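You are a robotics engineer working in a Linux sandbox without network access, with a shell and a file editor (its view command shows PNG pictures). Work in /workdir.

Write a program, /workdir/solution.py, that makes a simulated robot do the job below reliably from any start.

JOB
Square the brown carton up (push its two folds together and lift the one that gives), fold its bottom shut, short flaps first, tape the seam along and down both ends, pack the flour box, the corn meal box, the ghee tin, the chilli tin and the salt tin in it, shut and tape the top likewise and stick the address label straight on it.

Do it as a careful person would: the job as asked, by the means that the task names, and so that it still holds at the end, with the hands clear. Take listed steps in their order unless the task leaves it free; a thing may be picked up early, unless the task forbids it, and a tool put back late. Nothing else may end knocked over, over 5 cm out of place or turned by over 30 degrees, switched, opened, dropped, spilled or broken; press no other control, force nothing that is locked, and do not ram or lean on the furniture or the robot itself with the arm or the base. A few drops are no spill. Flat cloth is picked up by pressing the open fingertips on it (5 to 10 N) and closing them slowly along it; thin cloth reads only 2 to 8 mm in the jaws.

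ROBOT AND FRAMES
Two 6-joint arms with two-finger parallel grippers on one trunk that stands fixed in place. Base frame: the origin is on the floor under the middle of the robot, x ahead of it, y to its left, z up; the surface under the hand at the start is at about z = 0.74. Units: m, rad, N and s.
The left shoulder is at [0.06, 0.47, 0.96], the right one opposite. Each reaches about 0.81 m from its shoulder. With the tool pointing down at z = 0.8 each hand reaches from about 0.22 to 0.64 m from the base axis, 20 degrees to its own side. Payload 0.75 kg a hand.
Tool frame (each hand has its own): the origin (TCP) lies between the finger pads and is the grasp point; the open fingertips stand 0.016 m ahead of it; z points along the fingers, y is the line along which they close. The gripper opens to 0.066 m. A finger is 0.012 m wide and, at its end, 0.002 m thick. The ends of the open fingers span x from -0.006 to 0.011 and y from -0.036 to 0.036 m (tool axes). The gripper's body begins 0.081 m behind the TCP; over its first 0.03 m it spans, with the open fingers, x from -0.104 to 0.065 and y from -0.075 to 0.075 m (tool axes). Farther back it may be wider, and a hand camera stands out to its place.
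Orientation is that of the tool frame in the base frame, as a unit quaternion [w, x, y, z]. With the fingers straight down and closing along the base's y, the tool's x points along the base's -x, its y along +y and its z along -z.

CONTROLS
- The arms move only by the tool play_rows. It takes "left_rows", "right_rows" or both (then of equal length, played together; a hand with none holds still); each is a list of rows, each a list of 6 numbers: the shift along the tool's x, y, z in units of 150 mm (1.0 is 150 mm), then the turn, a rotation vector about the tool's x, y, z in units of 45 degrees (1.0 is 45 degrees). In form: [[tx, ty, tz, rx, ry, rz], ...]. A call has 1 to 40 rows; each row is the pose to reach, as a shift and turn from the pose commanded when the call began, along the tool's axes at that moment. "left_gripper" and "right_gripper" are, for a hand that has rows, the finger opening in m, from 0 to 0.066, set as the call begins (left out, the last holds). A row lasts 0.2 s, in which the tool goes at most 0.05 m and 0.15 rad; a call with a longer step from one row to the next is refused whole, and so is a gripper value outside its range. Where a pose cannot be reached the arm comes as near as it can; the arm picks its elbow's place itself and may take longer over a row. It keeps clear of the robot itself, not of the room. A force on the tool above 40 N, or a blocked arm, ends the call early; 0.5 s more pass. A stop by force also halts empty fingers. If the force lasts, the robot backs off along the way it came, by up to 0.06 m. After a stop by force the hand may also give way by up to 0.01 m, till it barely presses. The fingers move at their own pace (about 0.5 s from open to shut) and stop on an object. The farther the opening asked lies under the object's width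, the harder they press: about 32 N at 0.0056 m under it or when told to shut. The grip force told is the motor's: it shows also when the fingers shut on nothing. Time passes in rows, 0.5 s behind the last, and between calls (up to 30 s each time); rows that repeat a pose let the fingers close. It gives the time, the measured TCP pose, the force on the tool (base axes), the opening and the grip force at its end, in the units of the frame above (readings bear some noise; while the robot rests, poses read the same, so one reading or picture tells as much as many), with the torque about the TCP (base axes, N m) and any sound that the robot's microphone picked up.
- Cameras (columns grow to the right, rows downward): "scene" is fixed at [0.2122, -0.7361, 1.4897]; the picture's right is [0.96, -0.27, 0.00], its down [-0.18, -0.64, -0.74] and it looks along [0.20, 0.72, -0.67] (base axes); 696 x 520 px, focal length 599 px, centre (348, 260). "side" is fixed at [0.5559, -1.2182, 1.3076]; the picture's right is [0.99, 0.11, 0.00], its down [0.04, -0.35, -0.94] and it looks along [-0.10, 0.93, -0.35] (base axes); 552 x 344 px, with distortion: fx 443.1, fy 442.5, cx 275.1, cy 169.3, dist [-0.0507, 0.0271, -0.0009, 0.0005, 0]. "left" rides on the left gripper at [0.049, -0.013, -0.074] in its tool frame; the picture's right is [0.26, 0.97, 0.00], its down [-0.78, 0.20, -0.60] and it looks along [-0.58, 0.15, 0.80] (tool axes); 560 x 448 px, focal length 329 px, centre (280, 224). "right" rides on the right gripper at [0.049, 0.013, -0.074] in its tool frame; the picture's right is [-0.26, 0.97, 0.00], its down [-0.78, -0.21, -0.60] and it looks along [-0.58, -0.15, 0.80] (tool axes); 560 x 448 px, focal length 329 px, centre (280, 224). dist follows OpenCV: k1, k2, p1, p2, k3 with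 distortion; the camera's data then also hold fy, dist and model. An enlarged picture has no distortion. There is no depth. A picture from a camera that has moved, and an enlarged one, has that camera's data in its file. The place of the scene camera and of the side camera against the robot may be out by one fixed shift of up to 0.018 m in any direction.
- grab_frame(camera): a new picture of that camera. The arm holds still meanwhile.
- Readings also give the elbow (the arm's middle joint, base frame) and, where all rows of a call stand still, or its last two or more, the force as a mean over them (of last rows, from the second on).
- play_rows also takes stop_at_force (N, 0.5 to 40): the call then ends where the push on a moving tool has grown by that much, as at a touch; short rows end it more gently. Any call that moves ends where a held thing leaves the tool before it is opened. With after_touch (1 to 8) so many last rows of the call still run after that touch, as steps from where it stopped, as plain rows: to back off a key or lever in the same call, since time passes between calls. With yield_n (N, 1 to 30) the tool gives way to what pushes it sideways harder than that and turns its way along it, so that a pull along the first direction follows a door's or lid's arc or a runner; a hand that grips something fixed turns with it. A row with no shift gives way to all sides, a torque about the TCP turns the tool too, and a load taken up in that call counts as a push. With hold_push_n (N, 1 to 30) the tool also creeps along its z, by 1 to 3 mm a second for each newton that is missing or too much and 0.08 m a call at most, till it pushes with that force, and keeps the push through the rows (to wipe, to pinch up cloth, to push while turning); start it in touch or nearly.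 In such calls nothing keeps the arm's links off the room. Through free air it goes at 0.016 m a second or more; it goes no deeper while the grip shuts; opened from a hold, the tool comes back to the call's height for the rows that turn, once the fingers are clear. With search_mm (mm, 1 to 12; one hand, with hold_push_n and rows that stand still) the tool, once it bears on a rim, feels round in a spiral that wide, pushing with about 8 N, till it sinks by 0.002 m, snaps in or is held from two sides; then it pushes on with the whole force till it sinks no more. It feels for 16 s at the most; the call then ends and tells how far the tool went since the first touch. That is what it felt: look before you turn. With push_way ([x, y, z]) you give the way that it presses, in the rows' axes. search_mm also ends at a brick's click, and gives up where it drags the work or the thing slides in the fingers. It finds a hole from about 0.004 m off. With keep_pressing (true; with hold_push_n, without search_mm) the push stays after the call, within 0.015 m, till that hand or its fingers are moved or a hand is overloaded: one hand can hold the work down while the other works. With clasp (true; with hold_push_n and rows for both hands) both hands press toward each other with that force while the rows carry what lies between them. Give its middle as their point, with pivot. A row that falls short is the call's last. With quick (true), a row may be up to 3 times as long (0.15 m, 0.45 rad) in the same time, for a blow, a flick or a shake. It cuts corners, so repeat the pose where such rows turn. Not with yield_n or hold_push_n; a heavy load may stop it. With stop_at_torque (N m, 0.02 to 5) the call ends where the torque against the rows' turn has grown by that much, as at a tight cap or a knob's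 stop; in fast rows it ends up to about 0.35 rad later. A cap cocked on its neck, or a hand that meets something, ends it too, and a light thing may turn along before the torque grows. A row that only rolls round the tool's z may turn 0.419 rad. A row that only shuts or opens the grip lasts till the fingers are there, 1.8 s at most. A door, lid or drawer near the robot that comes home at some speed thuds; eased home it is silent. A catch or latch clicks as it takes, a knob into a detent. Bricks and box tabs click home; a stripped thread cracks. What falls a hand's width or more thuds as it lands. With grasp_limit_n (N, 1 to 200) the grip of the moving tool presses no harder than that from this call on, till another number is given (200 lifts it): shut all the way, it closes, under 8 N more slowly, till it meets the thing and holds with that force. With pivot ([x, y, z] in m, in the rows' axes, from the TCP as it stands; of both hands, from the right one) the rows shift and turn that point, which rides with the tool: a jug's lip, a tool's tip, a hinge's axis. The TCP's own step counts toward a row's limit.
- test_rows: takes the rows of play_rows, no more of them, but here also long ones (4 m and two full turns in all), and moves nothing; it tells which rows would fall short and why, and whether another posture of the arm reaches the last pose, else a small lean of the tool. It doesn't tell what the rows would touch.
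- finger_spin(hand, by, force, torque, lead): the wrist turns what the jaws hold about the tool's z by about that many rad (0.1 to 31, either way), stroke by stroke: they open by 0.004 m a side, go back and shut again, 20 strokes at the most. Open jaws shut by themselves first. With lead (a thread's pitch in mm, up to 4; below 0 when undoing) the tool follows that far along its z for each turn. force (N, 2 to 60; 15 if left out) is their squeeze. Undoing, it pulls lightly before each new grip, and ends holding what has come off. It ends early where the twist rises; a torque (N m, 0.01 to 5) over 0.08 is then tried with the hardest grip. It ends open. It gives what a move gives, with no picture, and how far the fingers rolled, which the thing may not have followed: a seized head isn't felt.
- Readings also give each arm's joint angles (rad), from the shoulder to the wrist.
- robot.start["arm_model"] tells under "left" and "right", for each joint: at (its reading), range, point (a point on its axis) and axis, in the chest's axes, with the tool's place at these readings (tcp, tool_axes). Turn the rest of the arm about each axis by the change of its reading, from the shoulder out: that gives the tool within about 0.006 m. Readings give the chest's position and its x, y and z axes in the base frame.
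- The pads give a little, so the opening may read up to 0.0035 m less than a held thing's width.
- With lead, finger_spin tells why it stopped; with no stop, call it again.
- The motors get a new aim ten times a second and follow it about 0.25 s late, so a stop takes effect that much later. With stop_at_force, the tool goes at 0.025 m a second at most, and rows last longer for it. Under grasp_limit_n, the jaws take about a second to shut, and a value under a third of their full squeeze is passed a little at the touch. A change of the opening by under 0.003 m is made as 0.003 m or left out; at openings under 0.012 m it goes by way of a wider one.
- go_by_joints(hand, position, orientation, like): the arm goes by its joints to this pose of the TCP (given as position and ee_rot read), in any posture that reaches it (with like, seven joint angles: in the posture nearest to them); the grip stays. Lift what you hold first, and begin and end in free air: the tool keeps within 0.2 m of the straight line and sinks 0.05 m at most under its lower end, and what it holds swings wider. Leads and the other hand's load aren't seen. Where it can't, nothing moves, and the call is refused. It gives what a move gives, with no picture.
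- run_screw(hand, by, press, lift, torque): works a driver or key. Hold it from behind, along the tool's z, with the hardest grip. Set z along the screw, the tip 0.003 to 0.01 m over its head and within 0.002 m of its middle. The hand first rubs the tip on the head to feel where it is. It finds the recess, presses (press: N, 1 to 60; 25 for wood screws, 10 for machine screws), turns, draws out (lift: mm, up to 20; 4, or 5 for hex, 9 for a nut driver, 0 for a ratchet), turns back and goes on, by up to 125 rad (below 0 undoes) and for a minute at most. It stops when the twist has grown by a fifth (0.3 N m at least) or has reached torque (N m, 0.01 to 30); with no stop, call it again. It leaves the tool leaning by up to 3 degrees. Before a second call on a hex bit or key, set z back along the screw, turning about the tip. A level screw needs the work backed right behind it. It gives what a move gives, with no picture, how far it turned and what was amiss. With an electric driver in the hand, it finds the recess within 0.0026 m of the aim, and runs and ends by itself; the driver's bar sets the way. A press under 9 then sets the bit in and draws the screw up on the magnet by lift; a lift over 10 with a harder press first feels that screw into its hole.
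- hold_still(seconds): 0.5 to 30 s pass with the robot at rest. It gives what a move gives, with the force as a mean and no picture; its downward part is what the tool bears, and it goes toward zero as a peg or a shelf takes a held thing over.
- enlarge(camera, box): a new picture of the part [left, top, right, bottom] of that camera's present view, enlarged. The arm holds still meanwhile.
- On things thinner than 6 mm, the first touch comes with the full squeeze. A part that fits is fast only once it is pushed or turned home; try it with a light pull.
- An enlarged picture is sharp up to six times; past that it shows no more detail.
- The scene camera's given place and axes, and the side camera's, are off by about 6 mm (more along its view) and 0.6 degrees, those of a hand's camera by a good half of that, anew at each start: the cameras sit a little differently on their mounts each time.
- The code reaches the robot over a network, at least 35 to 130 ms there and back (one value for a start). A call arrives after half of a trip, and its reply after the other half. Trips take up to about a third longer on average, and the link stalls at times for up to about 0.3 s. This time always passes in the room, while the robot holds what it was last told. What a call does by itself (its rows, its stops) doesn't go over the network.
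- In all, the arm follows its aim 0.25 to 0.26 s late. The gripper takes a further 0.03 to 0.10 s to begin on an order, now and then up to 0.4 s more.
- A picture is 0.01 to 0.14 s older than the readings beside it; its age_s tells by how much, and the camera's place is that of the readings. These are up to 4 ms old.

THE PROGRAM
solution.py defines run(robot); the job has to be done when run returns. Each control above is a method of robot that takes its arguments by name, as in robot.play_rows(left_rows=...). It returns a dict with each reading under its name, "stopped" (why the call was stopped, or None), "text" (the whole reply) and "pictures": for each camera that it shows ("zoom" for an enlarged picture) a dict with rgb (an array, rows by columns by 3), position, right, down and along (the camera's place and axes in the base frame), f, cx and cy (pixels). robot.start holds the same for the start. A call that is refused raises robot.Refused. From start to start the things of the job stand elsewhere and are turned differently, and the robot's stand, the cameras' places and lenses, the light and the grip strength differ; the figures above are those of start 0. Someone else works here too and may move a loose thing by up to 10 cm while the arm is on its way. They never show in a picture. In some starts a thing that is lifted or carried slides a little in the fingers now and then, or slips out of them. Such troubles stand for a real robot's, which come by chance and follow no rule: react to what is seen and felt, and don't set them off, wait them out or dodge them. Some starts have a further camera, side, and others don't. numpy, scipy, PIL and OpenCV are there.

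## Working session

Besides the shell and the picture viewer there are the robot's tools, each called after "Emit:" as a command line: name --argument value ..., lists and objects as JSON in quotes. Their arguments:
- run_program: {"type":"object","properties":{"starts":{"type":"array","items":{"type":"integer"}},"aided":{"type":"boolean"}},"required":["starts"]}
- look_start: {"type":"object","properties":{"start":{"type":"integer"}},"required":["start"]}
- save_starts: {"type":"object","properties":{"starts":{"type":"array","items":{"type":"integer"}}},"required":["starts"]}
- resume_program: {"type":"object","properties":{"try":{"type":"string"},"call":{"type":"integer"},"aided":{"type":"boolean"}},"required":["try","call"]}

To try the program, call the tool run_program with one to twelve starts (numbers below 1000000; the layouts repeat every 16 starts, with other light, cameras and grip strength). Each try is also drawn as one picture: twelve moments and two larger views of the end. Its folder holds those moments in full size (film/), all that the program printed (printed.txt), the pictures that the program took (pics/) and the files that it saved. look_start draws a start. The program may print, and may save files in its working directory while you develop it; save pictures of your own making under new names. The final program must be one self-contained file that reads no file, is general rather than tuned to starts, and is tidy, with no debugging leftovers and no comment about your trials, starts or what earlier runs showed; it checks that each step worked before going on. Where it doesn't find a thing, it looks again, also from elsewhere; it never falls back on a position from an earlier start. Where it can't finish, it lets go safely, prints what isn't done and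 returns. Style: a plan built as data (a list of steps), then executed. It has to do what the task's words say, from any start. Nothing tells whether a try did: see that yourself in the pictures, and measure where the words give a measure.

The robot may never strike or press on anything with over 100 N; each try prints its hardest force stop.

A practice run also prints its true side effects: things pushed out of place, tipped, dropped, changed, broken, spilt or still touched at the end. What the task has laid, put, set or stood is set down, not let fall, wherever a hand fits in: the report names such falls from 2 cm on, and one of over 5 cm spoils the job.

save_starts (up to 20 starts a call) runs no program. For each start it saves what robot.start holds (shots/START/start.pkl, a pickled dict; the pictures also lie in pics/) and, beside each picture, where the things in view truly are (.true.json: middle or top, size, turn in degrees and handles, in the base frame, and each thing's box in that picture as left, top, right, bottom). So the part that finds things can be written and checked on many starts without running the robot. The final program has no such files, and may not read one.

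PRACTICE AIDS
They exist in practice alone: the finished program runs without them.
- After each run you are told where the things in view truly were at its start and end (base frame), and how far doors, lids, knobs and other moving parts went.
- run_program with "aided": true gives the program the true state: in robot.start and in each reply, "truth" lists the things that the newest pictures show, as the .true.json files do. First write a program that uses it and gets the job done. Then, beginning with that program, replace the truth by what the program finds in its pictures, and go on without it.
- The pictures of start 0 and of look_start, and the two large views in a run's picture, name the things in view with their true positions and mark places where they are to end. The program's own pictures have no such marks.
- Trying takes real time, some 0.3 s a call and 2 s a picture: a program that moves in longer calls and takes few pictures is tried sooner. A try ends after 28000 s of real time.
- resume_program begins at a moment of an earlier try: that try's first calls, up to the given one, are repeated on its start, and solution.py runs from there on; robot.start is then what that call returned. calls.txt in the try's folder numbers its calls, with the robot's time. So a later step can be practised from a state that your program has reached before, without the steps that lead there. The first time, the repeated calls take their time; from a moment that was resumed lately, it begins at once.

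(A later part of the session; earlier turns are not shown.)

```bash
cd /workdir/dev && cat j0.py && cat j1.py
```

```text
# ---------------------------------------------------------------- finding things

GOODS = ("flour box", "corn meal box", "ghee tin", "chilli tin", "salt tin")
ARM_DOUBT = [0.012, 0.012, 0.015, 0.03, 0.03, 0.05] + [0.006] * 3 + [0.002] * 3
PLATFORM = 0.17


class Job(Bot):
    """The robot, and what it has found out about the things on the table."""

    def __init__(self, robot):
        super().__init__(robot)
        self.box, self.shear, self.spots, self.sites, self.upright = None, None, {}, {}, False
        self.near = self.far = self.left = self.grip = None

    def view(self, arm):
        return View(self.robot.grab_frame(camera=arm.name)["pictures"][arm.name], arm)

    def aim_at(self, arm, target, lean=15, distance=0.36, swing=0):
        """The pose for a picture of target from the side of the arm's shoulder, or as near to that as the arm reaches."""
        target = np.array([*target[:2], TABLE + 0.02])
        out = heading(math.atan2(*(target - arm.shoulder)[1::-1]) + rad(swing))
        for more in (0, 10, -10, 20, -20, 30):
            T = arm.gaze(target - distance * slant(lean + more, out), target, -out)
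            if 0.25 < arm.span(T) < REACH and at(T, HAND)[:, 0].min() > 0.08:
                break
        return T

    def look(self, arm, target, *how):
        self.ready(arm, [self.aim_at(arm, target, *how)])
        return self.view(arm)

    def park(self, *arms):
        for arm in arms or self.arms:
            self.ready(arm, [arm.park])

    def wait(self, seconds):
        self.took(self.robot.hold_still(seconds=seconds))


def cardboard(views):
    return [view.colour("brown") * (1 - view.colour("orange")) for view in views]


def spot_flat_carton(job, attempt):
    """Roughly where the flat carton lies, give or take a half turn."""
    views = []
    for arm in job.arms:
        views.append(job.look(arm, [0.42, 0.06 + 0.12 * attempt * arm.side], 25, 0.42))
        job.park(arm)
    masks = cardboard(views)
    seeds = [[*p, a] for p in blobs(views, masks, TABLE, 0.3) for a in np.radians(range(0, 180, 15))]
    return search(placed([FLAT.reshape(-1, 3)]), seeds, [0.02, 0.02, 0.1], views, masks)[:1]


def varied_looks(arm, target, count=7):
    """Poses that show target and differ in their joint angles as much as can be."""
    found = []
    for x, y, z, roll in itertools.product((0.24, 0.33, 0.42), (-0.06, 0.06, 0.18, 0.3), (1.08, 1.15), range(-120, 121, 40)):
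        T = arm.gaze(np.array([x, target[1] + arm.side * y, z]), target, -heading(rad(roll)))
        hand = at(T, HAND)
        if hand[:, 2].min() > 0.93 and 0.15 < hand[:, 0].min() and hand[:, 0].max() < target[0] + 0.1 and arm.span(T) < REACH:
            q, miss = arm.ik(T, [0.8, 0.3, 1.3, 0, 1.3, 0.5], 20)
            if miss < 3e-4 and q[4] > 0 and arm.room(q, [T]) > 0.3:
                found.append((q, T))
    chosen = found[:1]
    while len(chosen) < min(count, len(found)):
        chosen.append(max(found, key=lambda f: min(np.linalg.norm((f[0] - q) * [2, 2, 2, 1, 1.5, 0.6]) for q, _ in chosen)))
    return [T for _, T in sorted(chosen, key=lambda f: f[0][5])]


def calibrate(job):
    """Find the flat carton, and from many views of it by how much the joints' readings and the cameras are out."""
    job.park()
    job.move({}, grips={job.L: 0.066, job.R: 0.066})
    errors = lambda x, arm: np.split(x[3:15] if arm is job.L else x[15:], 2)
    for attempt in range(3):
        for guess in spot_flat_carton(job, attempt):
            views = []
            for arm in job.arms:
                for T in varied_looks(arm, np.array([*guess[:2], TABLE])):
                    job.ready(arm, [T])
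                    views.append(job.view(arm))
                job.park(arm)
            masks, cameras = cardboard(views), lambda x: [view.placed(*errors(x, view.arm)) for view in views]
            x, share, n = max((fit(placed(FLAT), np.r_[guess - [0, 0, half], np.zeros(24)], [0.05, 0.05, 0.2] + 2 * ARM_DOUBT, views, masks,
                                   (60, 45, 32, 24, 16, 12, 8, 6, 4, 4, 4), cameras) for half in (0, math.pi)), key=lambda f: f[1])
            log("   calibrated", x[:3], round(share, 2), n, mm(x[3:15]), mm(x[15:]))  #D
            if share > 0.7:
                for arm in job.arms:
                    arm.calibrate(*errors(x, arm))
                for view, camera in zip(views, cameras(x)):
                    view.camera = camera
                job.box = level([*x[:2], TABLE], x[2])
                check_flat(job)  #D
                job.near = -table_edge(views, -X, (-0.46, -0.15), (-0.4, 0.6), -PLATFORM)
                job.far = max(job.near + 0.36, at(job.box, FLAT)[..., 0].max())
                return
    raise Trouble("the carton could not be found and measured")


def may_lie(job, name):
    """A test of whether a thing may be at a place, given where the others are."""
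    def test(p):
        others = [F for other, F in job.spots.items() if other != name and F[2, 3] == TABLE]
        side = p[1] > -0.05 if name in GOODS else p[1] < (job.spots["tape gun"][1, 3] - 0.05 if name == "label" else 0)
        return side and p[0] > job.near - 0.02 and all(np.linalg.norm(p - F[:2, 3]) > 0.04 for F in others)
    return test


def seek(job, name, views=()):
    """Find a thing: in the views at hand, else where it was seen last, else all over its side of the table."""
    arm = job.L if name in GOODS else job.R
    targets = [[x, y] for y in ((0.3, 0.5, 0.12) if arm is job.L else (-0.2, -0.4)) for x in (0.3, 0.46, 0.62)]
    looks = [(job.spots[name][:2, 3], 15, 0.34, swing) for swing in (0, 45) if name in job.spots]
    looks += [(target, lean, 0.38, swing) for lean, swing in ((20, 0), (30, -30 * arm.side)) for target in targets]
    F = find(name, views, may_lie(job, name))
    while F is None and looks:
        F = find(name, [job.look(arm, *looks.pop(0))], may_lie(job, name))
    if F is None:
        raise Trouble(f"the {name} was not found")
    job.spots[name] = F
    check_spot(job, name)  #D
    return F


def survey(job):
    """Find the goods, the tape gun, the label and the table's left edge."""
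    views = [job.look(job.L, [job.near + x, y], 20, 0.38) for x, y in ((0.12, 0.28), (0.12, 0.5), (0.35, 0.5), (0.35, 0.28))]
    job.left = table_edge(views, Y, (0.5, 0.85), (job.near, job.near + 0.4), 0.56)
    for name in GOODS:
        seek(job, name, views)
    job.park(job.L)
    views = [job.look(job.R, [job.near + 0.25, y], 20, 0.38) for y in (-0.2, -0.38)]
    for name in ("tape gun", "label"):
        seek(job, name, views)
    job.park(job.R)


def measure(job, shape, guess, doubt, height):
    """Look at the carton with both hands and fit shape to it; the first three values are its x, y and yaw."""
    guess = np.array(guess, float)
    for attempt in range(3):
        views, middle = [], np.array([*guess[:2], TABLE + height / 2])
        for arm in job.arms:
            eye = [max(middle[0] - 0.1, 0.24) + 0.03 * attempt, middle[1] + arm.side * 0.27, TABLE + 0.33 + 0.4 * height]
            job.ready(arm, [arm.gaze(np.array(eye), middle)])
            views.append(job.view(arm))
        masks, start = cardboard(views), guess
        for _ in range(2):
            x, share, n = fit(shape, start, doubt, views, masks, (30, 22, 16, 12, 8, 6, 5, 5))
            log("   measure", mm(x[:2]), np.degrees(x[2:]).round(1), round(share, 2), n, "views", views[0].n)  #D
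            if share > 0.55 and n > 60:
                job.box = level([*x[:2], TABLE], x[2])
                return x
            seeds = [np.r_[guess[:2] + d, guess[2] + a, guess[3:]] for d in itertools.product((-0.08, 0, 0.08), repeat=2) for a in (-0.4, 0, 0.4)]
            start = search(shape, seeds, [0.02, 0.02, 0.1] + [0] * (len(guess) - 3), views, masks)[0]
        guess = start
    raise Trouble("the carton could not be measured")


def values_of(F):
    return [*F[:2, 3], yaw_of(F)]


def measure_flat(job):
    """Find the flat carton again."""
    measure(job, placed(FLAT), values_of(job.box), [0.03, 0.03, 0.15], 0)
    check_flat(job)  #D
    return job.box


# ---------------------------------------------------------------- room to work

BOX_DISCS = [(x, 0, 0.036, 0.042) for x in (-0.027, 0, 0.027)]
DISCS = {
    "flour box": BOX_DISCS, "corn meal box": BOX_DISCS,
    "ghee tin": [(0, 0, 0.027, 0.042)], "chilli tin": [(0, 0, 0.023, 0.036)], "salt tin": [(0, 0, 0.023, 0.036)],
    "tape gun": [(0.035, 0.009, 0.056, 0.058), (0.1, -0.03, 0.025, 0.058), (0.14, -0.05, 0.018, 0.058)]
    + [(x, -0.017, 0.015, 0.046) for x in np.arange(-0.145, -0.02, 0.02)],
    "label": [(0.026, 0, 0.08, 0.078), (-0.03, 0, 0.048, 0.078)],
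}
FINGERS = np.array([[x, s * y, z] for s in (-1, 1) for x, y, z in ((0, 0.036, TIP), (0.011, 0.038, 0), (-0.011, 0.038, 0),
                                                                   (0.018, 0.044, -0.025), (-0.018, 0.044, -0.025), (0, 0.055, -0.05))])


def discs(job, names):
    """These things as upright discs: x, y, radius and top."""
    return np.array([[*at(job.spots[name], [x, y, 0])[:2], r, TABLE + top] for name in names for x, y, r, top in DISCS[name]] + [[9, 9, 0, 0]])


def clearance(points, obstacles):
    beside = np.linalg.norm(points[..., None, :2] - obstacles[:, :2], axis=-1) - obstacles[:, 2]
    return np.maximum(beside, points[..., None, 2] - obstacles[:, 3]).min((-1, -2))


def rim_points(long, wide, z=0.0):
    """Points round a rectangle."""
    ts = np.linspace(-0.5, 0.5, 9)
    return np.array([[long * a, wide * b, z] for t in ts for s in (-0.5, 0.5) for a, b in ((t, s), (s, t))])


def hand_points(poses):
    return np.concatenate([at(T, np.vstack([FINGERS, HAND[2:]])) for T in poses])


Work = collections.namedtuple("Work", "left right outline support")


def margins(job, work, frames):
    """By how much, at each of these frames, the work stays in reach, on the table and clear of gun, label and robot."""
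    frames = np.array(frames)
    world = lambda p: np.einsum("nij,pj->npi", frames[:, :3, :3], np.array(p)) + frames[:, None, :3, 3]
    outline = world(work.outline)
    points = np.concatenate([outline, world(hand_points(work.left + work.right))], 1)
    reach = [REACH - np.linalg.norm(world([at(T, [0, 0, -0.2]) for T in poses]) - arm.shoulder, axis=2).max(1)
             for arm, poses in zip(job.arms, (work.left, work.right)) if poses]
    return np.array(reach + [frames[:, 0, 3] - job.near - work.support, job.far + 0.01 - outline[..., 0].max(1),
                             np.maximum(points[..., 0] - PLATFORM, points[..., 2] - 0.84).min(1) - 0.005,
                             clearance(points, discs(job, ("tape gun", "label"))) - 0.008])


def suits(job, work, F):
    return margins(job, work, [F]).min() > 0


def site(job, work, yaws, liked):
    """The frame that leaves the work the widest margin and, of those with enough, lies nearest to the one liked."""
    frames = [level([x, y, TABLE], rad(a)) for x in np.arange(job.near + work.support - 0.02, job.far - 0.1, 0.01)
              for y in np.arange(-0.08, 0.22, 0.01) for a in yaws]
    least = np.concatenate([margins(job, work, frames[i:i + 200]).min(0) for i in range(0, len(frames), 200)])
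    far = [np.linalg.norm(F[:2, 3] - liked[:2, 3]) + 0.15 * abs(wrap(yaw_of(F) - yaw_of(liked))) for F in frames]
    best = frames[np.argmax(np.minimum(least, 0.012) - 0.05 * np.array(far))]
    log("   site", mm(best[:2, 3]), round(deg(yaw_of(best))), mm(margins(job, work, [best])[:, 0]))  #D
    return best


# ---------------------------------------------------------------- the goods

def facing(job, name, lean):
    """The frame of one of the goods, turned as far as it looks the same, that leaves the hand most room."""
    F, L = job.spots[name], job.L
    home = math.atan2(*(L.shoulder - F[:3, 3])[1::-1])
    turns = np.radians(range(-90, 91, 15)) if "tin" in name else wrap(yaw_of(F) - home + np.array([0, math.pi]))
    others = discs(job, [other for other in job.spots if other != name])
    if job.upright:
        others = np.vstack([others, [[*p[:2], 0.01, TABLE + 0.15] for p in at(job.box, rim_points(0.33, 0.27))]])

    def merit(turn):
        T = level(F[:3, 3], home + turn) @ grip_of(name, lean)
        return min(clearance(hand_points([T]), others), REACH - L.span(T), 0.015) - 0.005 * abs(turn)

    return level(F[:3, 3], home + max(turns, key=merit))


def within_reach(job, T):
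    """T, leant by up to 8 degrees about the fingertips if that brings the wrist within reach."""
    out = np.cross(UP, T[:3, 3] - job.L.shoulder)
    for lean in (0, 3, 6, 8):
        leant = swung(T, at(T, [0, 0, TIP]), out, -rad(lean))
        if job.L.span(leant) < REACH - 0.005:
            break
    return leant


def above(arm, T, height):
    """T raised by height, and drawn in toward the shoulder as far as the arm needs."""
    T, inward = shifted(T, height * UP), unit((arm.shoulder - T[:3, 3]) * [1, 1, 0])
    while arm.span(T) > REACH:
        T = shifted(T, 0.005 * inward)
    return T


def draw_near(job, name):
    """Slide a thing that is out of the grip's reach toward the shoulder, with the shut fingers on its top."""
    L, F = job.L, job.spots[name]
    out = unit((F[:3, 3] - L.shoulder) * [1, 1, 0])
    T = tip(F[:3, 3] + THINGS[name].size[2] * UP, axes(slant(38, out), x=-out))
    way = np.linalg.norm((F[:3, 3] - L.shoulder)[:2]) - 0.56
    job.ready(L, [shifted(T, 0.08 * UP - 0.06 * out), T, shifted(T, -way * out)])
    job.move({L: shifted(T, 0.02 * UP)}, grips={L: 0})
    job.settle(L)
    job.move({L: T}, pushes={L: -5 * UP}, step=0.008)
    job.move({L: shifted(T, -way * out)}, pushes={L: -5 * UP - 3 * out}, step=0.01)
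    job.move({L: shifted(L.aim, 0.08 * UP)}, grips={L: 0.066})
    job.spots[name] = shifted(F, -way * out)


def pick(job, name, lean):
    """Take one of the goods in the left hand and lift it a little. Returns its frame as it was taken, or None."""
    L, H = job.L, grip_of(name, lean)
    seek(job, name)
    F = facing(job, name, lean)
    if L.span(within_reach(job, F @ H)) > REACH + 0.004:
        return draw_near(job, name)
    T = within_reach(job, F @ H)
    job.ready(L, [above(L, T, 0.15), T])
    job.move({L: above(L, T, 0.05)}, grips={L: 0.066})
    F = track(name, job.view(L), F)
    if F is None:
        job.move({L: above(L, T, 0.15)})
        return None
    job.spots[name], T = F, within_reach(job, F @ H)
    job.settle(L)
    job.move({L: [above(L, T, 0.035), T]}, step=0.012)
    brief("at " + name, "L", False)  #D
    if abs(L.lag[2]) < 0.008:
        job.move({}, grips={L: 0}, rest=5, grasp_limit_n=15)
        brief("shut", "L", False)  #D
        if holds(job, name) and not job.move({L: above(L, F @ H, 0.03)}, step=0.012):
            L.hold(1.2)
            return F
    job.move({}, grips={L: 0.066}, rest=2)
    job.move({L: above(L, T, 0.15)})
    return None


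def holds(job, name):
    return abs(job.L.gap - THINGS[name].size[1] + 0.001) < 0.005


def transfer(job, name, goal, lean, height):
    """Bring one of the goods to the frame goal(), over everything up to this height, and set it down there."""
    L, H = job.L, grip_of(name, lean)
    for _ in range(6):
        F = pick(job, name, lean)
        if F is None:
            continue
        G = goal(F)
        rise = TABLE + height - G[2, 3]
        L.trim = np.zeros(3)
        T = within_reach(job, G @ H)
        stopped = job.move({L: above(L, F @ H, height)}, step=0.02)
        if not stopped:
            job.ready(L, [above(L, T, rise), T])
        if not stopped and holds(job, name):
            job.settle(L)
            stopped = job.move({L: shifted(T, 0.002 * UP)}, step=0.012, rest=1)
        brief("down " + name, "L", False)  #D
        L.hold(None)
        if not stopped and holds(job, name):
            job.move({}, grips={L: min(L.gap + 0.01, 0.066)}, rest=2)
            job.move({L: above(L, T, 0.05)}, step=0.015)
            job.move({L: above(L, T, max(rise, 0.12))})
            job.spots[name] = G
            return
        job.move({L: above(L, L.aim, max(TABLE + 0.2 - L.tips[2], 0.0))}, grips={L: 0.066})
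    raise Trouble(f"the {name} could not be picked up and carried")


def set_aside(job, name, taken, box):
    """Move one of the goods to the nearest spot that is clear of the points taken, of the box and of the others."""
    def goal(F):
        others = discs(job, [other for other in GOODS if other != name])
        size = THINGS[name].size[0] / 2
        spots = np.array([[x, y, TABLE] for x in np.arange(max(job.near + 0.02 + size, 0.27), 0.58, 0.01)
                          for y in np.arange(0.3, job.left - 0.02 - size, 0.01)])
        gaps = np.minimum.reduce([clearance(spots[:, None], others) - size - 0.035,
                                  np.linalg.norm(spots[:, None, :2] - taken[:, :2], axis=2).min(1) - size - 0.025,
                                  np.linalg.norm(spots[:, None, :2] - box[:, :2], axis=2).min(1) - 0.11])
        best = np.argmax(np.minimum(gaps, 0.015) - 0.03 * np.linalg.norm(spots - F[:3, 3], axis=1))
        log("   aside", name, mm(spots[best]), mm(gaps[best]))  #D
        return level(spots[best], yaw_of(F))

    transfer(job, name, goal, 0, 0.065)
```

```bash
cd /workdir/dev && cat dbg.py && cat plan.py && cat b && cat lg && grep -n "def open_up" -A75 old/s1.py | head -150
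```

```text
# ---------------------------------------------------------------- development aids
import sys, builtins, traceback, pickle, json, time, glob
np.set_printoptions(precision=3, suppress=True, linewidth=200)
VERBOSE = False
_logf, TRUTH, COUNT, JOB = [], {}, [0], []
def log(*a, **k):
    if not _logf: _logf.append(open("log.txt", "w"))
    builtins.print(*a, file=_logf[0], flush=True, **k)
def mm(v):
    return str(np.round(np.asarray(v) * 1000).astype(int).tolist()).replace(", ", ",")
def true(name):
    return TRUTH.get(name, (0, None))[1]
def fresh():
    return {n: t for n, (c, t) in TRUTH.items() if c == COUNT[0]}
def state(tag=""):
    out = []
    for n, t in fresh().items():
        if n == "brown carton": out.append(f"C{mm(t['centre'])} y{t['yaw']:.0f} t{t['tilt']}")
        elif "carton" in n and "now" in t:
            w = n.split()[2:]
            if w[0] in ("back", "right") and w[1] == "wall": continue
            out.append((w[0][0].upper() + ("" if w[1] == "wall" else w[1][0])) + f"={t['now']:.0f}")
    log("   ", tag, " ".join(sorted(out)))
def brief(tag="", arms="LR", st=True):
    job = JOB[0]
    s = str(tag)
    for a in [getattr(job, c) for c in arms]:
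        s += f" {a.name[0].upper()} lag={mm(a.lag)} g={a.gap*1000:.1f}"
    state(s) if st else log("   ", s)
def check_flat(job):
    c = true("brown carton")
    if c: log("   flat off by", mm(job.box[:2, 3] - (np.array(c["centre"]) + 0.075 * heading(rad(c["yaw"])))[:2]), round(deg(wrap(yaw_of(job.box) - rad(c["yaw"]))), 1))
def true_box():
    cs, ys = [], []
    for n, t in fresh().items():
        if "carton" in n and "flap" in n and abs(t["axis"][2]) < 0.3:
            p, a = np.array(t["pivot"]), unit(t["axis"]); short = "left" in n or "right" in n
            inward = np.cross(a, UP if p[2] > (0.79 if JOB[0].upright else 0.866) else -UP)
            cs.append(p + (0.105 if short else 0.075) * inward)
            if not short: ys.append(math.atan2(a[1], a[0]))
    if "brown carton" in fresh(): ys = [rad(true("brown carton")["yaw"])]
    return level([*np.mean(cs, 0)[:2], TABLE], ys[0]) if cs and ys else None
FIXED = {}
def snap(cam, p=None, r=0.2):
    robot = JOB[0].robot
    if p is None: return robot.grab_frame(camera=cam)
    if cam not in FIXED: FIXED[cam] = robot.start.get("pictures", {}).get(cam) or robot.grab_frame(camera=cam)["pictures"][cam]
    P = FIXED[cam]; d = np.asarray(p) - P["position"]; z = d @ P["along"]
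    u = P["cx"] + P["f"] * (d @ P["right"]) / z, P["cy"] + P["f"] * (d @ P["down"]) / z; k = P["f"] * r / z
    H, W = P["rgb"].shape[:2]
    robot.enlarge(camera=cam, box=[int(v) for v in (max(0, u[0] - k * W / H), max(0, u[1] - k), min(W, u[0] + k * W / H), min(H, u[1] + k))])
def both(p, r=0.2):
    snap("scene", p, r); snap("side", p, r)
class Proxy:
    def __init__(s, robot):
        s.r, s.start, s.Refused = robot, robot.start, robot.Refused; s.note(robot.start)
    def note(s, r):
        for t in r.get("truth") or []: TRUTH[t["name"]] = (COUNT[0], t)
        if r.get("heard"): log("      heard", r["heard"], r.get("clock"))
        if r.get("stopped"): log("      STOPPED", r["stopped"][:110], r.get("clock"))
        for k in r:
            if k not in ("stopped", "text", "clock", "truth", "pictures", "chest position", "chest axes", "arm_model", "heard", "taken") and not k.startswith(("left_", "right_", "stop")) and "joints allow" not in k and "times" not in k:
                log("      NOTE", k, str(r[k])[:150])
    def __getattr__(s, name):
        def call(**k):
            r = getattr(s.r, name)(**k); COUNT[0] += 1; s.note(r); return r
        return call
def run(robot):
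    first, stop = globals().get("FIRST", 0), globals().get("STOP", 99)
    proxy = Proxy(robot)
    if globals().get("RESUME"):
        f = open(glob.glob(f"/workdir/runs/{RESUME}*/states.pkl")[0], "rb"); S = []
        while True:
            try: S.append(pickle.load(f))
            except EOFError: break
        first, clock, COUNT[0], arms, d, old = min(S, key=lambda s: abs(s[1] - robot.start["clock"]))
        log("resumed at step", first, clock, robot.start["clock"])
        for n, v in old.items(): TRUTH.setdefault(n, v)
        job = Job.__new__(Job); job.__dict__.update(d); job.robot = proxy
        job.L, job.R = job.arms = tuple(Arm.__new__(Arm) for _ in arms)
        for a, v in zip(job.arms, arms): a.__dict__.update(v)
        job.took(robot.start)
    else:
        job = Job(proxy)
    JOB.append(job)
    if "dry_hook" in globals(): robot.bot = job; dry_hook(job); first = FIRST
    out, shots = open("states.pkl", "wb"), open("views.pkl", "wb")
    pickle.dump([a.__dict__ for a in job.arms], shots); nview = [0]
    plain = Job.view
    def view(s, arm):
        v = plain(s, arm)
        pickle.dump(dict(n=nview[0], step=now[0], arm=arm.name, rgb=cv2.imencode(".png", v.rgb)[1].tobytes(), f=v.f, centre=v.centre, reading=v.reading, q=v.q, mount=v.mount, gap=arm.gap,
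                         offset=arm.offset, lens=arm.lens, truth={n: t for n, (c, t) in TRUTH.items()}, fresh=list(fresh())), shots); shots.flush()
        v.n = nview[0]; nview[0] += 1
        return v
    Job.view = view; now = [0]
    try:
        for i, (name, action, *args) in enumerate(PLAN):
            if i < first: continue
            pickle.dump((i, job.last["clock"], COUNT[0], [a.__dict__ for a in job.arms], {k: v for k, v in job.__dict__.items() if k not in ("robot", "L", "R", "arms", "last")}, TRUTH), out); out.flush()
            log(f"== {i} {name} (call {COUNT[0]}, {job.last['clock']:.0f} s, view {nview[0]})"); now[0] = i
            if i > stop: break
            action(job, *args)
        if "after" in globals(): after(job)
    except Exception:
        log(traceback.format_exc()[-900:]); builtins.print("EXC", [f.name for f in traceback.extract_tb(sys.exc_info()[2])][1:], sys.exc_info()[1])
def check_spot(job, name):
    t = true({"tape gun": "red tape gun", "label": "address label"}.get(name, name)); F = job.spots[name]
    if t: log("   spot", name, mm(F[:2, 3]), "off", mm(F[:2, 3] - t["centre"][:2]), "" if "tin" in name else round(deg(wrap(yaw_of(F) - rad(t["yaw"]) - (name != "tape gun") * math.pi / 2, math.pi)), 1))
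def check_box(job):
    B = true_box()
    if B is not None: log("   box off by", mm(job.box[:2, 3] - B[:2, 3]), round(deg(wrap(yaw_of(job.box) - yaw_of(B), math.pi)), 1))
    state()
def true_gun(G):
    t = fresh().get("red tape gun")
    if not t: return None
    c, h = np.array(t["centre"]), np.array(t["handles"][0]); d = unit(c - h)
    ct = math.cos(rad(t["tilt"]))
    best = min((abs(z[2] - ct) + 0.02 * np.linalg.norm(z - G[:3, 2]), tuple(z)) for z in (rotm(d, a) @ unit(G[:3, 2] - d * (d @ G[:3, 2])) for a in np.radians(np.arange(-20, 20, 0.25))))
    z = np.array(best[1]); x = rotm(z, -math.atan2(0.0167, 0.0937)) @ d
    return pose(c, axes(z, x=x))
def check_gun(job, H):
    G = job.R.T @ inv(H); T = true_gun(G)
    if T is not None: D = inv(G) @ T; log("   gun in hand: handle off", mm(at(D, [-0.04, -0.0167, 0]) - [-0.04, -0.0167, 0]), "roller off", mm(at(D, ROLLER) - ROLLER), "turn", np.degrees(rotvec(D[:3, :3])).round(1), "gap", mm(job.R.gap))
def check_roller(job, top, place):
    G = job.R.T @ inv(job.grip); T = true_gun(G); B = true_box(); x = ""
    if T is not None and B is not None:
        B = level(B[:3, 3], yaw_of(job.box) + wrap(yaw_of(B) - yaw_of(job.box), math.pi)); T = inv(B) @ T
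        x = f"true {mm(at(T, ROLLER) - top * UP)} axis {np.round(T[:3, 2], 2)} phi {deg(math.atan2(-T[0, 0], -T[2, 0])):.0f} box {mm(at(inv(job.box), B[:3, 3])[:2])} {deg(yaw_of(inv(job.box) @ B)):.1f}"
    log("     ", place[:3], mm(at(inv(job.box) @ G, ROLLER) - top * UP), mm(job.R.gap), x)
def check_label(job, tag):
    t = fresh().get("address label"); B = true_box()
    if t: log("   label", tag, mm(at(inv(job.box), t["centre"])), round(deg(wrap(rad(t["yaw"] + 90) - yaw_of(job.box), math.pi)), 1), "tilt", t["tilt"], t["foot_top_z"], "in hand", mm(at(inv(job.R.T), t["centre"])), "lag", mm(job.R.lag), "gap", job.R.gap)


# ---------------------------------------------------------------- the plan

PLAN = [
    ("find the carton", calibrate),
    ("find the other things", survey),
    ("make room", make_room),
    ("square the carton up", square_up),
    ("stand it bottom up", stand_up),
    ("fold the bottom's short flaps", fold_bottom_short),
    ("fold the bottom's long flaps", fold_bottom_long),
    ("tape the bottom", tape_bottom),
    ("turn the box over", turn_over),
    ("open its top wide", open_wide),
    ("pack the goods", pack),
    ("fold the top's short flaps", fold_top_short),
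    ("fold the top's long flaps", fold_top_long),
    ("tape the top", tape_top),
    ("stick the label on", stick_label),
    ("take the hands away", Job.park),
]
#!/bin/bash
# b [extra python lines]: builds the development solution
cd /workdir/dev; printf '%s\n' "$@" > /tmp/extra.py
./mk.sh core.py vis.py j0.py j1.py poses.py $(ls j[2-9].py) plan.py dbg.py /tmp/extra.py
#!/bin/bash
# lg [run prefix] [width]: a run's log
d=$(ls -d /workdir/runs/${1:-[0-9]}* | sort | tail -1); echo $d; cut -c1-${2:-190} $d/log.txt
7:def open_up(b):
8-    o, ex, ey = tframe(b); L, R = b.L, b.R
9-    left = lambda d, z=0.003, t=14: tip(o + (-0.110 + d) * ex + z * UP, axes(slant(t, ex), x=-ex))
10-    right = lambda d, z=0.003, t=24: tip(o + (0.260 - d) * ex + z * UP, axes(slant(t, -ex), x=ex))
11-    b.move({L: [left(-0.012, 0.09), left(-0.012, 0.04)], R: [right(-0.012, 0.09), right(-0.012, 0.04)]}, grips={L: 0.04, R: 0.04})
12-    b.move({L: left(-0.012), R: right(-0.012)}, step=0.015)
13-    b.move({L: left(0), R: right(0)}, pushes={L: 5 * ex, R: -5 * ex - 2 * UP}, step=0.008)
14-    z = 0.012
15-    for f in (9, 11, 13, 15, 18):
16-        d = (o + 0.26 * ex - R.tips) @ ex
17-        z += np.clip(0.024 - (R.tips[2] - TABLE), 0, 0.012)
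18-        b.move({L: left(0), R: right(d, z)}, pushes={L: f * ex, R: -f * ex}, step=0.008); rep(b, f"f{f}", o)
19-        if wall(b) > 6: break
20-    else:
21-        return False
22-    adv = lambda th: 0.15 * (1 - math.cos(rad(min(th, 90)))) * np.interp(th, [25, 60], [0, 1]) * 0.95
23-    arc = lambda th: right(0.15 * (1 - math.cos(rad(th))) + 0.002 - adv(th), 0.15 * math.sin(rad(th)) - np.interp(th, [25, 90], [0.004, 0.020]), np.interp(th, [25, 70], [24, 36]))
24-    for ths, f in (([25], 10), ([35, 45], 5), ([58, 70, 80, 92], 4)):
25-        b.move({L: [left(adv(th), np.interp(th, [25, 35, 88], [0.004, 0.008, 0.016]), np.interp(th, [35, 88], [14, 48])) for th in ths], R: [arc(th) for th in ths]}, pushes={L: f * ex, R: -f * ex}, step=0.01); rep(b, f"to{ths[-1]}", o)
26-    w = 0.05
27-    def straddle(p, u, t):
28-        """lower fingertip at p, the other one along u from it"""
29-        u = unit(u); z = slant(t, -ex)
30-        return tip(p + w / 2 * u, axes(z - u * (z @ u), y=u))
31-    def corner(th):
32-        a = rad(th); d = math.cos(a) * ex + math.sin(a) * UP
33-        E = o + (0.105 + adv(90)) * ex + 0.0036 * UP + 0.15 * d + 0.0036 * (math.sin(a) * ex + UP) + 0.004 * UP
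34-        t = np.interp(th, [100, 150], [36, 15])
35-        u = math.sin(rad(t)) * UP - math.cos(rad(t)) * ex
36-        return straddle(E - w * math.sin(rad(t)) / math.sin(a) * d, u, t), d
37-    p = at(R.aim, [0, 0, TIP]) + 0.02 * ey
38-    print("y axis", R.aim[:3, 1], ey)
39-    sgn = np.sign(R.aim[:3, 1] @ -ey)
40-    fix = (lambda T: T) if sgn > 0 else (lambda T: T @ pose([0, 0, 0], rotm(UP, math.pi)))
41-    b.move({R: [fix(straddle(p, u, 36)) for u in (-ey + 0.3 * UP + 0.05 * ex, -ey + 1.0 * UP, -0.5 * ey + 0.75 * UP - 0.5 * ex, 0.68 * UP - 0.75 * ex)]}, grips={R: w}, pushes={R: -4 * ex}, step=0.008, turn=0.08); rep(b, "rolled", o)
42-    o2 = o + 0.02 * ey
43-    cor = lambda th: shifted(fix(corner(th)[0]), 0.02 * ey)
44-    b.move({R: cor(94)}, pushes={R: -4 * ex - 8 * UP}, rest=1); rep(b, "press", o)
45-    b.move({L: [shifted(L.aim, -0.03 * ex + 0.04 * UP), shifted(L.aim, -0.14 * ex + 0.2 * UP)]}); rep(b, "left off", o)
46-    if wall(b) < 80: return False
47-    top = 137
48-    b.move({R: [cor(th) for th in np.linspace(94, top, 6)]}, pushes={R: -3 * corner(top)[1] - 4 * UP}, step=0.008); rep(b, f"top{top}", o)
49-    b.took(b.robot.hold_still(seconds=8))
50-    b.move({R: [cor(th) for th in np.linspace(top, 94, 6)]}, pushes={R: -3 * UP}, step=0.008); rep(b, "back", o)
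51-    b.move({R: [shifted(R.aim, 0.04 * ex + 0.012 * UP), shifted(R.aim, 0.07 * ex + 0.07 * UP)]}, step=0.012); rep(b, "free", o)
52-    return True
53-
54-def clasp_turn(b, c, u, goal, goal_u, angle, lift, swing=-25, spot=(0, 0.02), tilt=32):
55-    """c: middle between the short walls; u: level axis toward the left wall; turn about u by angle"""
56-    L, R = b.L, b.R
57-    def hands(C, d):
58-        out = {}
59-        for arm in b.arms:
60-            s = arm.side
61-            T = tip([0, s * (0.112 + d), 0], axes(slant(90 - tilt, -s * Y), x=-UP))
62-            out[arm] = C @ shifted(swung(T, np.zeros(3), Y, rad(swing)), [spot[0], 0, spot[1]])
63-        return out
64-    def frame(p, v, a):
65-        return pose(p, np.column_stack([np.cross(v, UP), v, UP]) @ rotm(Y, a))
66-    C0 = frame(c, u, 0)
67-    path = [frame(c + (goal - c) * s + (lift - (c + (goal - c) * s)[2]) * k * UP, unit(u + (goal_u - u) * s), angle * s) for s, k in ((0, 0.5), (0.15, 0.85), (0.35, 1), (0.6, 1), (0.85, 1), (1, 0.7), (1, 0))]
68-    far = hands(C0, 0.035)
69-    for arm in b.arms: b.ready(arm, [shifted(far[arm], 0.12 * UP), far[arm]] + [hands(C, 0)[arm] for C in path])
70-    b.move(far, grips={L: 0.042, R: 0.042}); rep(b, "beside", c)
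71-    P = {L: -6 * u, R: 6 * u}
72-    b.move(hands(C0, 0.0), pushes=P, step=0.01); rep(b, "clasp", c)
73-    b.move({arm: [hands(C, 0.0)[arm] for C in path[:4]] for arm in b.arms}, pushes=P, step=0.015, turn=0.08); rep(b, "half", c)
74-    both(b, c + 0.08 * UP, 0.25)
75-    P = {L: -6 * goal_u, R: 6 * goal_u}
76-    b.move({arm: [hands(C, 0.0)[arm] for C in path[4:]] for arm in b.arms}, pushes=P, step=0.012, turn=0.08); rep(b, "down", c)
77-    b.move(hands(path[-1], 0.015), step=0.006); rep(b, "loose", c)
78-    far = hands(path[-1], 0.05)
79-    b.move({arm: [far[arm], shifted(far[arm], 0.08 * UP + arm.side * 0.03 * goal_u)] for arm in b.arms}); rep(b, "off", c)
```

```bash
cd /workdir/dev && cat j3.py j4.py j5.py
```

```text
# ---------------------------------------------------------------- tape

def take_gun(job, then):
    """Take the tape gun by its handle, in a posture that suits the poses then, and lift it. Returns the frame in which it lay."""
    R, home = job.R, None
    for _ in range(6):
        F = seek(job, "tape gun")
        T = shifted(F, 0.029 * UP) @ ON_HANDLE
        job.ready(R, [shifted(T, 0.2 * UP), backed(T, 0.06), T, shifted(T, 0.28 * UP)] + then)
        job.move({R: backed(T, 0.06)}, grips={R: 0.055})
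        F = track("tape gun", job.view(R), F)
        if F is not None:
            job.spots["tape gun"], G = F, shifted(F, 0.029 * UP)
            home, T = G if home is None else home, G @ ON_HANDLE
            job.settle(R)
            job.move({R: [backed(T, 0.04), T]}, step=0.012)
            job.move({}, grips={R: 0}, rest=4, grasp_limit_n=200)
            brief("shut", "R", False); check_gun(job, ON_HANDLE)  #D
            if holds_gun(job):
                grip_gun(job, SAGGED)
                if not job.move({R: shifted(T, 0.28 * UP)}, step=0.025) and holds_gun(job):
                    R.trim = np.zeros(3)
                    check_gun(job, SAGGED)  #D
                    return home
                R.hold(None)
        job.move({}, grips={R: 0.066}, rest=2)
        job.move({R: shifted(T, 0.28 * UP)})
    raise Trouble("the tape gun could not be picked up")


def holds_gun(job):
    return 0.017 < job.R.gap < 0.027


def grip_gun(job, H):
    """Note that the right hand is at H in the gun's frame."""
    job.grip = H
    job.R.hold(4.0, at(inv(H), [0.025, 0, -0.004]), at(inv(H), ROLLER))


def put_gun_back(job, home):
    R, T = job.R, home @ job.grip
    R.trim = np.zeros(3)
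    job.move({R: [shifted(T, 0.25 * UP - 0.03 * Y), shifted(T, 0.04 * UP)]})
    job.settle(R)
    job.move({R: shifted(T, 0.002 * UP)}, step=0.008)
    R.hold(None)
    job.move({R: T}, rest=1)
    job.move({}, grips={R: 0.045}, rest=2)
    job.move({R: [backed(T, 0.06), shifted(backed(T, 0.08), 0.15 * UP)]})
    job.move({}, grips={R: 0.066})
    job.spots["tape gun"] = shifted(home, -0.029 * UP)
    check_spot(job, "tape gun")  #D


# Each stroke: the gun's places (see gun_at), then its push along the seam and upward (N).
UP_THE_FAR_END = [
    ([(-0.1216, -0.055, -4)], 2, 0), ([(-0.1216, -0.055, -4)] * 3, 7, 0), ([(-0.1216, -0.04, -4)], 7, 1), ([(-0.1216, -0.01, -4)], 7, 1),
    ([(-0.122, -0.002, 2)], 5, 2), ([(-0.125, 0.01, 8), (-0.118, 0.022, 15)], 1, 3), ([(-0.105, 0.022, 16), (-0.095, 0.016, 16)], 1, -3),
    ([(-0.045, 0.016, 12)], 0, -7)]
DOWN_THE_NEAR_END = [
    ([(0, 0.016, 16), (0.06, 0.016, 24), (0.10, 0.016, 32)], 0, -7), ([(0.115, 0.014, 42, 8, -0.008), (0.128, 0.01, 52, 8, -0.008)], 0, -3.5),
    ([(0.128, -0.004, 58, 13, -0.01)], -2, -1), ([(0.122, 0, 58, 13, -0.013)], -7, -1), ([(0.122, -0.045, 58, 13, -0.013)], -7, -1),
    ([(0.14, -0.04, 58, 13)], 0, 0)]


def roll_on(job, top, strokes):
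    B, R = job.box, job.R
    for places, along, up in strokes:
        if job.move({R: [B @ gun_at(top, *place) @ job.grip for place in places]}, pushes={R: along * B[:3, 0] + up * UP}, step=0.008):
            raise Trouble("the tape gun was stopped on its way")
        check_roller(job, top, places[-1])  #D


def tape(job, top):
    """Hold the long flaps down with the left hand and run the gun up the far end, along the seam and down the near end."""
    L, R, B = job.L, job.R, job.box
    job.park(L)
    home = take_gun(job, [B @ gun_at(top, *place) @ SAGGED for place in [(-0.16, 0.06, 12)] + GUN_PLACES])
    job.ready(L, [B @ over_seam(top, 0.1), B @ over_seam(top, 0)])
    job.move({L: B @ over_seam(top, 0.07)}, grips={L: 0.066})
    job.settle(L)
    job.move({L: B @ over_seam(top, 0.013)}, pushes={L: -8 * UP}, step=0.01)
    job.move({}, grips={L: 0.035}, pushes={L: -8 * UP}, rest=1)
    job.move({L: B @ over_seam(top, 0.004)}, pushes={L: -18 * UP}, step=0.01, rest=1)
    brief("pressed", "L"); check_box(job)  #D
    job.move({R: B @ gun_at(top, -0.16, 0.06, 12) @ job.grip})
    check_gun(job, SAGGED)  #D
    job.move({R: [B @ gun_at(top, s, z, -4) @ job.grip for s, z in ((-0.15, -0.02), (-0.14, -0.055))]}, step=0.02)
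    job.settle(R)
    roll_on(job, top, UP_THE_FAR_END)
    job.move({L: B @ over_seam(top, 0.01)}, rest=1)
    job.move({L: [B @ over_seam(top, 0.03, 0.06), B @ over_seam(top, 0.07, 0.12), B @ shifted(over_seam(top, 0.08, 0.12), -0.16 * Y)]})
    job.ready(L, [B @ shifted(beside_seam(top, 0.06), -0.04 * Y), B @ beside_seam(top, 0)])
    job.move({L: B @ beside_seam(top, 0.03)}, grips={L: 0.05})
    job.move({L: B @ beside_seam(top, 0.004)}, pushes={L: -14 * UP}, step=0.01)
    brief("beside", "L"); check_box(job)  #D
    roll_on(job, top, DOWN_THE_NEAR_END)
    job.move({R: [shifted(R.aim, 0.13 * B[:3, 1] + 0.02 * UP), shifted(R.aim, 0.2 * B[:3, 1] + 0.15 * UP)]}, step=0.02)
    brief("away", "R"); check_gun(job, SAGGED)  #D
    job.move({L: B @ beside_seam(top, 0.01)})
    job.move({L: [B @ beside_seam(top, 0.05), B @ shifted(beside_seam(top, 0.1), -0.1 * Y)]}, grips={L: 0.066})
    put_gun_back(job, home)


def tape_bottom(job):
    tape(job, HIGH)
    measure_bottom_up(job, job.box, 90, 90)


def tape_top(job):
    shift_full_box(job, "top", TAPING[LOW], 45)
    tape(job, LOW)
    measure_upright(job, job.box, 90, 90)


# ---------------------------------------------------------------- turning over and packing

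def upright(values):
    """The box on its bottom: x, y, yaw, and the angles of the top's left, right, near and far flaps."""
    left, right, near, far = values[3:]
    return placed(carton([left, near, right, far], [math.pi / 2] * 4))(values)


def measure_upright(job, B, long, short):
    """Find the box near B with its top flaps near these angles. Returns the angles: left, right, near and far."""
    guess = values_of(B) + [rad(long), rad(long), rad(short), rad(short)]
    x = measure(job, upright, guess, [0.03, 0.03, 0.15, 0.2, 0.2] + [0.05 if short == 90 else 0.2] * 2, 0.16)
    check_box(job)  #D
    return np.degrees(x[3:])


def turn_over(job):
    """Tip the box onto its far end between both hands, then take it by a flap and stand it on its bottom."""
    B, goal = job.box, job.sites["packing"]
    way = [B @ on_end(angle, height) for angle, height in ((0, 0.1), (0, 0.125), (20, 0.15), (45, 0.16), (70, 0.15), (90, 0.125), (90, 0.1086))]
    if not clasp(job, at_wall, way, 0.042):
        raise Trouble("the box could not be tipped over")
    shape = placed(carton([math.pi / 2] * 4, [0] * 4, 0, rotm(Y, -math.pi / 2)))
    measure(job, shape, values_of(shifted(B, -0.0275 * B[:3, 0])), [0.03, 0.03, 0.15], 0.2)
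    E = shifted(job.box, 0.0275 * job.box[:3, 0]) @ on_end(90, 0.1086)
    log("   on end off by", mm(E[:3, 3] - way[-1][:3, 3]), round(deg(yaw_of(job.box) - yaw_of(B)), 1)); state()  #D
    job.park(job.L)
    if not carry_by_flap(job, job.R, ON_SHORT_FLAP, [E] + tumbling(E, goal @ OVERTURNED, 0.0894)):
        raise Trouble("the box could not be stood on its bottom")
    job.upright = True
    measure_upright(job, goal, 0, 0)


def shift_full_box(job, name, work, long):
    """Slide the upright box, between both hands, to the site of this name unless it is near enough."""
    goal = job.sites[name]
    for _ in range(3):
        B = job.box
        if abs(wrap(yaw_of(B) - yaw_of(goal))) < rad(9) and (suits(job, work, B) or apart(B, goal)[0] < 0.008):
            return
        held = clasp(job, at_full_box, [blend(B, goal, s) for s in np.linspace(0, 1, 5)], 0.066)
        measure_upright(job, goal if held else B, long, 90 if long else 0)
    if margins(job, work, [job.box]).min() < -0.015:
        raise Trouble("the box could not be brought to a good place")


def splay(job, kind):
    """Bend a pair of the top's flaps outward, so that they leave room for the hand."""
    B, arms = job.box, job.arms
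    place = lambda arm, angle, off=0.004: B @ inside_flap(kind, arm.side, angle, off)
    normal = lambda arm, angle: B[:3, :3] @ slant(90 + min(angle, -22), outward(kind, arm.side))
    for arm in arms:
        job.ready(arm, [shifted(place(arm, 0, 0.028), 0.07 * UP)] + [place(arm, a) for a in (0, -45, -102)])
    job.move({arm: place(arm, 0, 0.028) for arm in arms}, grips={arm: 0.05 * (kind == "long") for arm in arms})
    follow(job, arms, [(-angle, more) for angle, more in FOLDING + [(102, 0)]], place, normal)
    job.move({arm: [place(arm, -80), place(arm, -50, 0.015), shifted(place(arm, -40, 0.02), 0.1 * UP)] for arm in arms}, step=0.02)
    job.move({}, grips={arm: 0.066 for arm in arms})
    state("off")  #D


def open_wide(job):
    shift_full_box(job, "packing", PACKING, 0)
    splay(job, "long")
    measure_upright(job, job.box, -53, 0)
    splay(job, "short")
    measure_upright(job, job.box, -53, -53)
    job.park(job.R)


def pack(job):
    """Stand the tins in the far half of the box, and lay the two boxes, one on the other, in its near half."""
    boxes = sorted(GOODS[:2], key=lambda name: np.linalg.norm(job.spots[name][:3, 3] - job.L.shoulder))
    for name, (slot, lean) in zip([*GOODS[2:], *boxes], SLOTS):
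        transfer(job, name, lambda F: job.box @ slot, lean, 0.2)
        check_spot(job, name)  #D
    measure_upright(job, job.box, -53, -53)


SHUTTING_TOP = [(-50, 0), (-36, 1), (-22, 1), (-8, 1), (4, 0), (16, 0), (28, 0), (40, 0), (52, 0), (64, 0), (77, 0), (90, 0)]


def come_behind(job, arms, kind, gap):
    """Bring hands to the outside of splayed top flaps. Returns where they are to be, by angle."""
    B = job.box
    place = lambda arm, angle, off=0.005: B @ top_flap(kind, arm.side, angle, off)
    for arm in arms:
        job.ready(arm, [shifted(place(arm, -56, 0.025), 0.1 * UP)] + [place(arm, a) for a in (-56, 0, 45, 95)])
    job.move({arm: place(arm, -56, 0.025) for arm in arms}, grips={arm: gap for arm in arms})
    return place


def leave_flaps(job, place):
    job.move({arm: [place(arm, 70), place(arm, 40, 0.02), shifted(place(arm, 30, 0.03), 0.1 * UP)] for arm in job.arms}, step=0.02)
    job.move({}, grips={arm: 0.066 for arm in job.arms})
    state("off")  #D


def fold_top_short(job):
    push = inward(job.box, "short")
    place = come_behind(job, job.arms, "short", 0)
    force = follow(job, job.arms, SHUTTING_TOP + [(97, 0)], place, push)
    follow(job, [job.R], [(110, 0), (125, 0)], place, push, force)
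    job.wait(10)
    leave_flaps(job, place)
    measure_upright(job, job.box, -53, 60)


def fold_top_long(job):
    """Hold the near short flap down while the right long flap comes over it, then fold the left one."""
    L, R, B = job.L, job.R, job.box
    push, press = inward(B, "long"), lambda s, z: B @ presser(yaw_of(B), s, z)
    job.ready(R, [B @ shifted(top_flap("long", -1, -56, 0.025), 0.1 * UP)])
    job.ready(L, [press(-0.046, 0.12), press(-0.046, 0.04), press(-0.046, -0.02)])
    job.move({L: press(-0.046, 0.052)}, grips={L: 0})
    job.settle(L)
    for s, z, force in ((-0.046, 0.025, 2), (-0.046, 0.01, 5), (-0.048, -0.004, 7), (-0.05, -0.01, 9)):
        job.move({L: press(s, z)}, pushes={L: -force * UP}, step=0.01)
    brief("presser", "L")  #D
    place = come_behind(job, [R], "long", 0.04)
    force = follow(job, [R], SHUTTING_TOP[:5] + [(14, 0), (24, 0), (33, 0), (42, 0)], place, push)
    job.move({L: [shifted(press(-0.05, 0.02), -0.005 * B[:3, 1]), shifted(press(-0.05, 0.12), -0.04 * B[:3, 1])]}, step=0.015)
    follow(job, [R], SHUTTING_TOP[8:], place, push, force)
    job.move({}, pushes={R: -12 * UP})
    come_behind(job, [L], "long", 0.04)
    follow(job, [L], SHUTTING_TOP + [(90, 0)], place, push)
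    job.wait(10)
    leave_flaps(job, place)
    measure_upright(job, B, 45, 90)


# ---------------------------------------------------------------- the label

def take_label(job):
    """Pinch the label's free end and peel it off its feeder."""
    R = job.R
    F = seek(job, "label")
    F = level([*F[:2, 3], TABLE + 0.075], wrap(yaw_of(F), math.pi))
    T = F @ ON_LABEL
    raised = F @ tip([-0.035, 0, 0.16], axes(slant(82, X), y=-UP))
    job.ready(R, [backed(T, 0.07), T, shifted(T, 0.04 * UP), raised])
    job.move({R: backed(T, 0.03)}, grips={R: 0.035})
    job.settle(R)
    job.move({R: T}, step=0.01)
    job.move({}, grips={R: 0}, rest=4, grasp_limit_n=200)
    check_label(job, "shut")  #D
    job.move({R: shifted(T, 0.03 * UP + 0.005 * F[:3, 0])}, step=0.005)
    job.move({R: raised}, step=0.012)
    check_label(job, "up")  #D


def stick_label(job):
    """Lay the label on the lid, far end first, and press it on all over."""
    shift_full_box(job, "label", LABELLING, 90)
    R, B = job.R, job.box
    job.park(job.L)
    take_label(job)
    job.ready(R, [B @ laying(50, 0.08), B @ laying(50), B @ laying(25), B @ laying(0)])
    job.move({R: B @ laying(50, 0.02)})
    job.settle(R)
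    check_label(job, "over")  #D
    job.move({R: [B @ laying(angle) for angle in (50, 38, 25, 12)]}, step=0.008)
    job.move({R: B @ laying(0, 0.004)}, pushes={R: -2 * UP}, step=0.008)
    check_label(job, "laid")  #D
    job.move({R: shifted(R.aim, 0.002 * UP)}, grips={R: 0.012}, rest=2)
    job.move({R: shifted(R.aim, 0.03 * B[:3, 0] + 0.006 * UP)}, step=0.006)
    job.move({R: shifted(R.aim, 0.02 * B[:3, 0] + 0.07 * UP)})
    check_label(job, "off")  #D
    job.ready(R, [B @ on_lid(-0.043, 0.06), B @ on_lid(0.043, 0)])
    job.move({R: B @ on_lid(-0.043, 0.025)}, grips={R: 0.02})
    job.settle(R)
    for s in (-0.043, -0.014, 0.014, 0.043):
        job.move({R: B @ on_lid(s, 0.02)})
        job.move({R: B @ on_lid(s, 0)}, pushes={R: -8 * UP}, step=0.008, rest=2)
        check_label(job, f"pressed {s}")  #D
        job.move({R: B @ on_lid(s, 0.02)}, step=0.012)
    job.move({R: B @ on_lid(0.043, 0.15)}, grips={R: 0.066})
    measure_upright(job, B, 90, 90)
    check_label(job, "end")  #D
```

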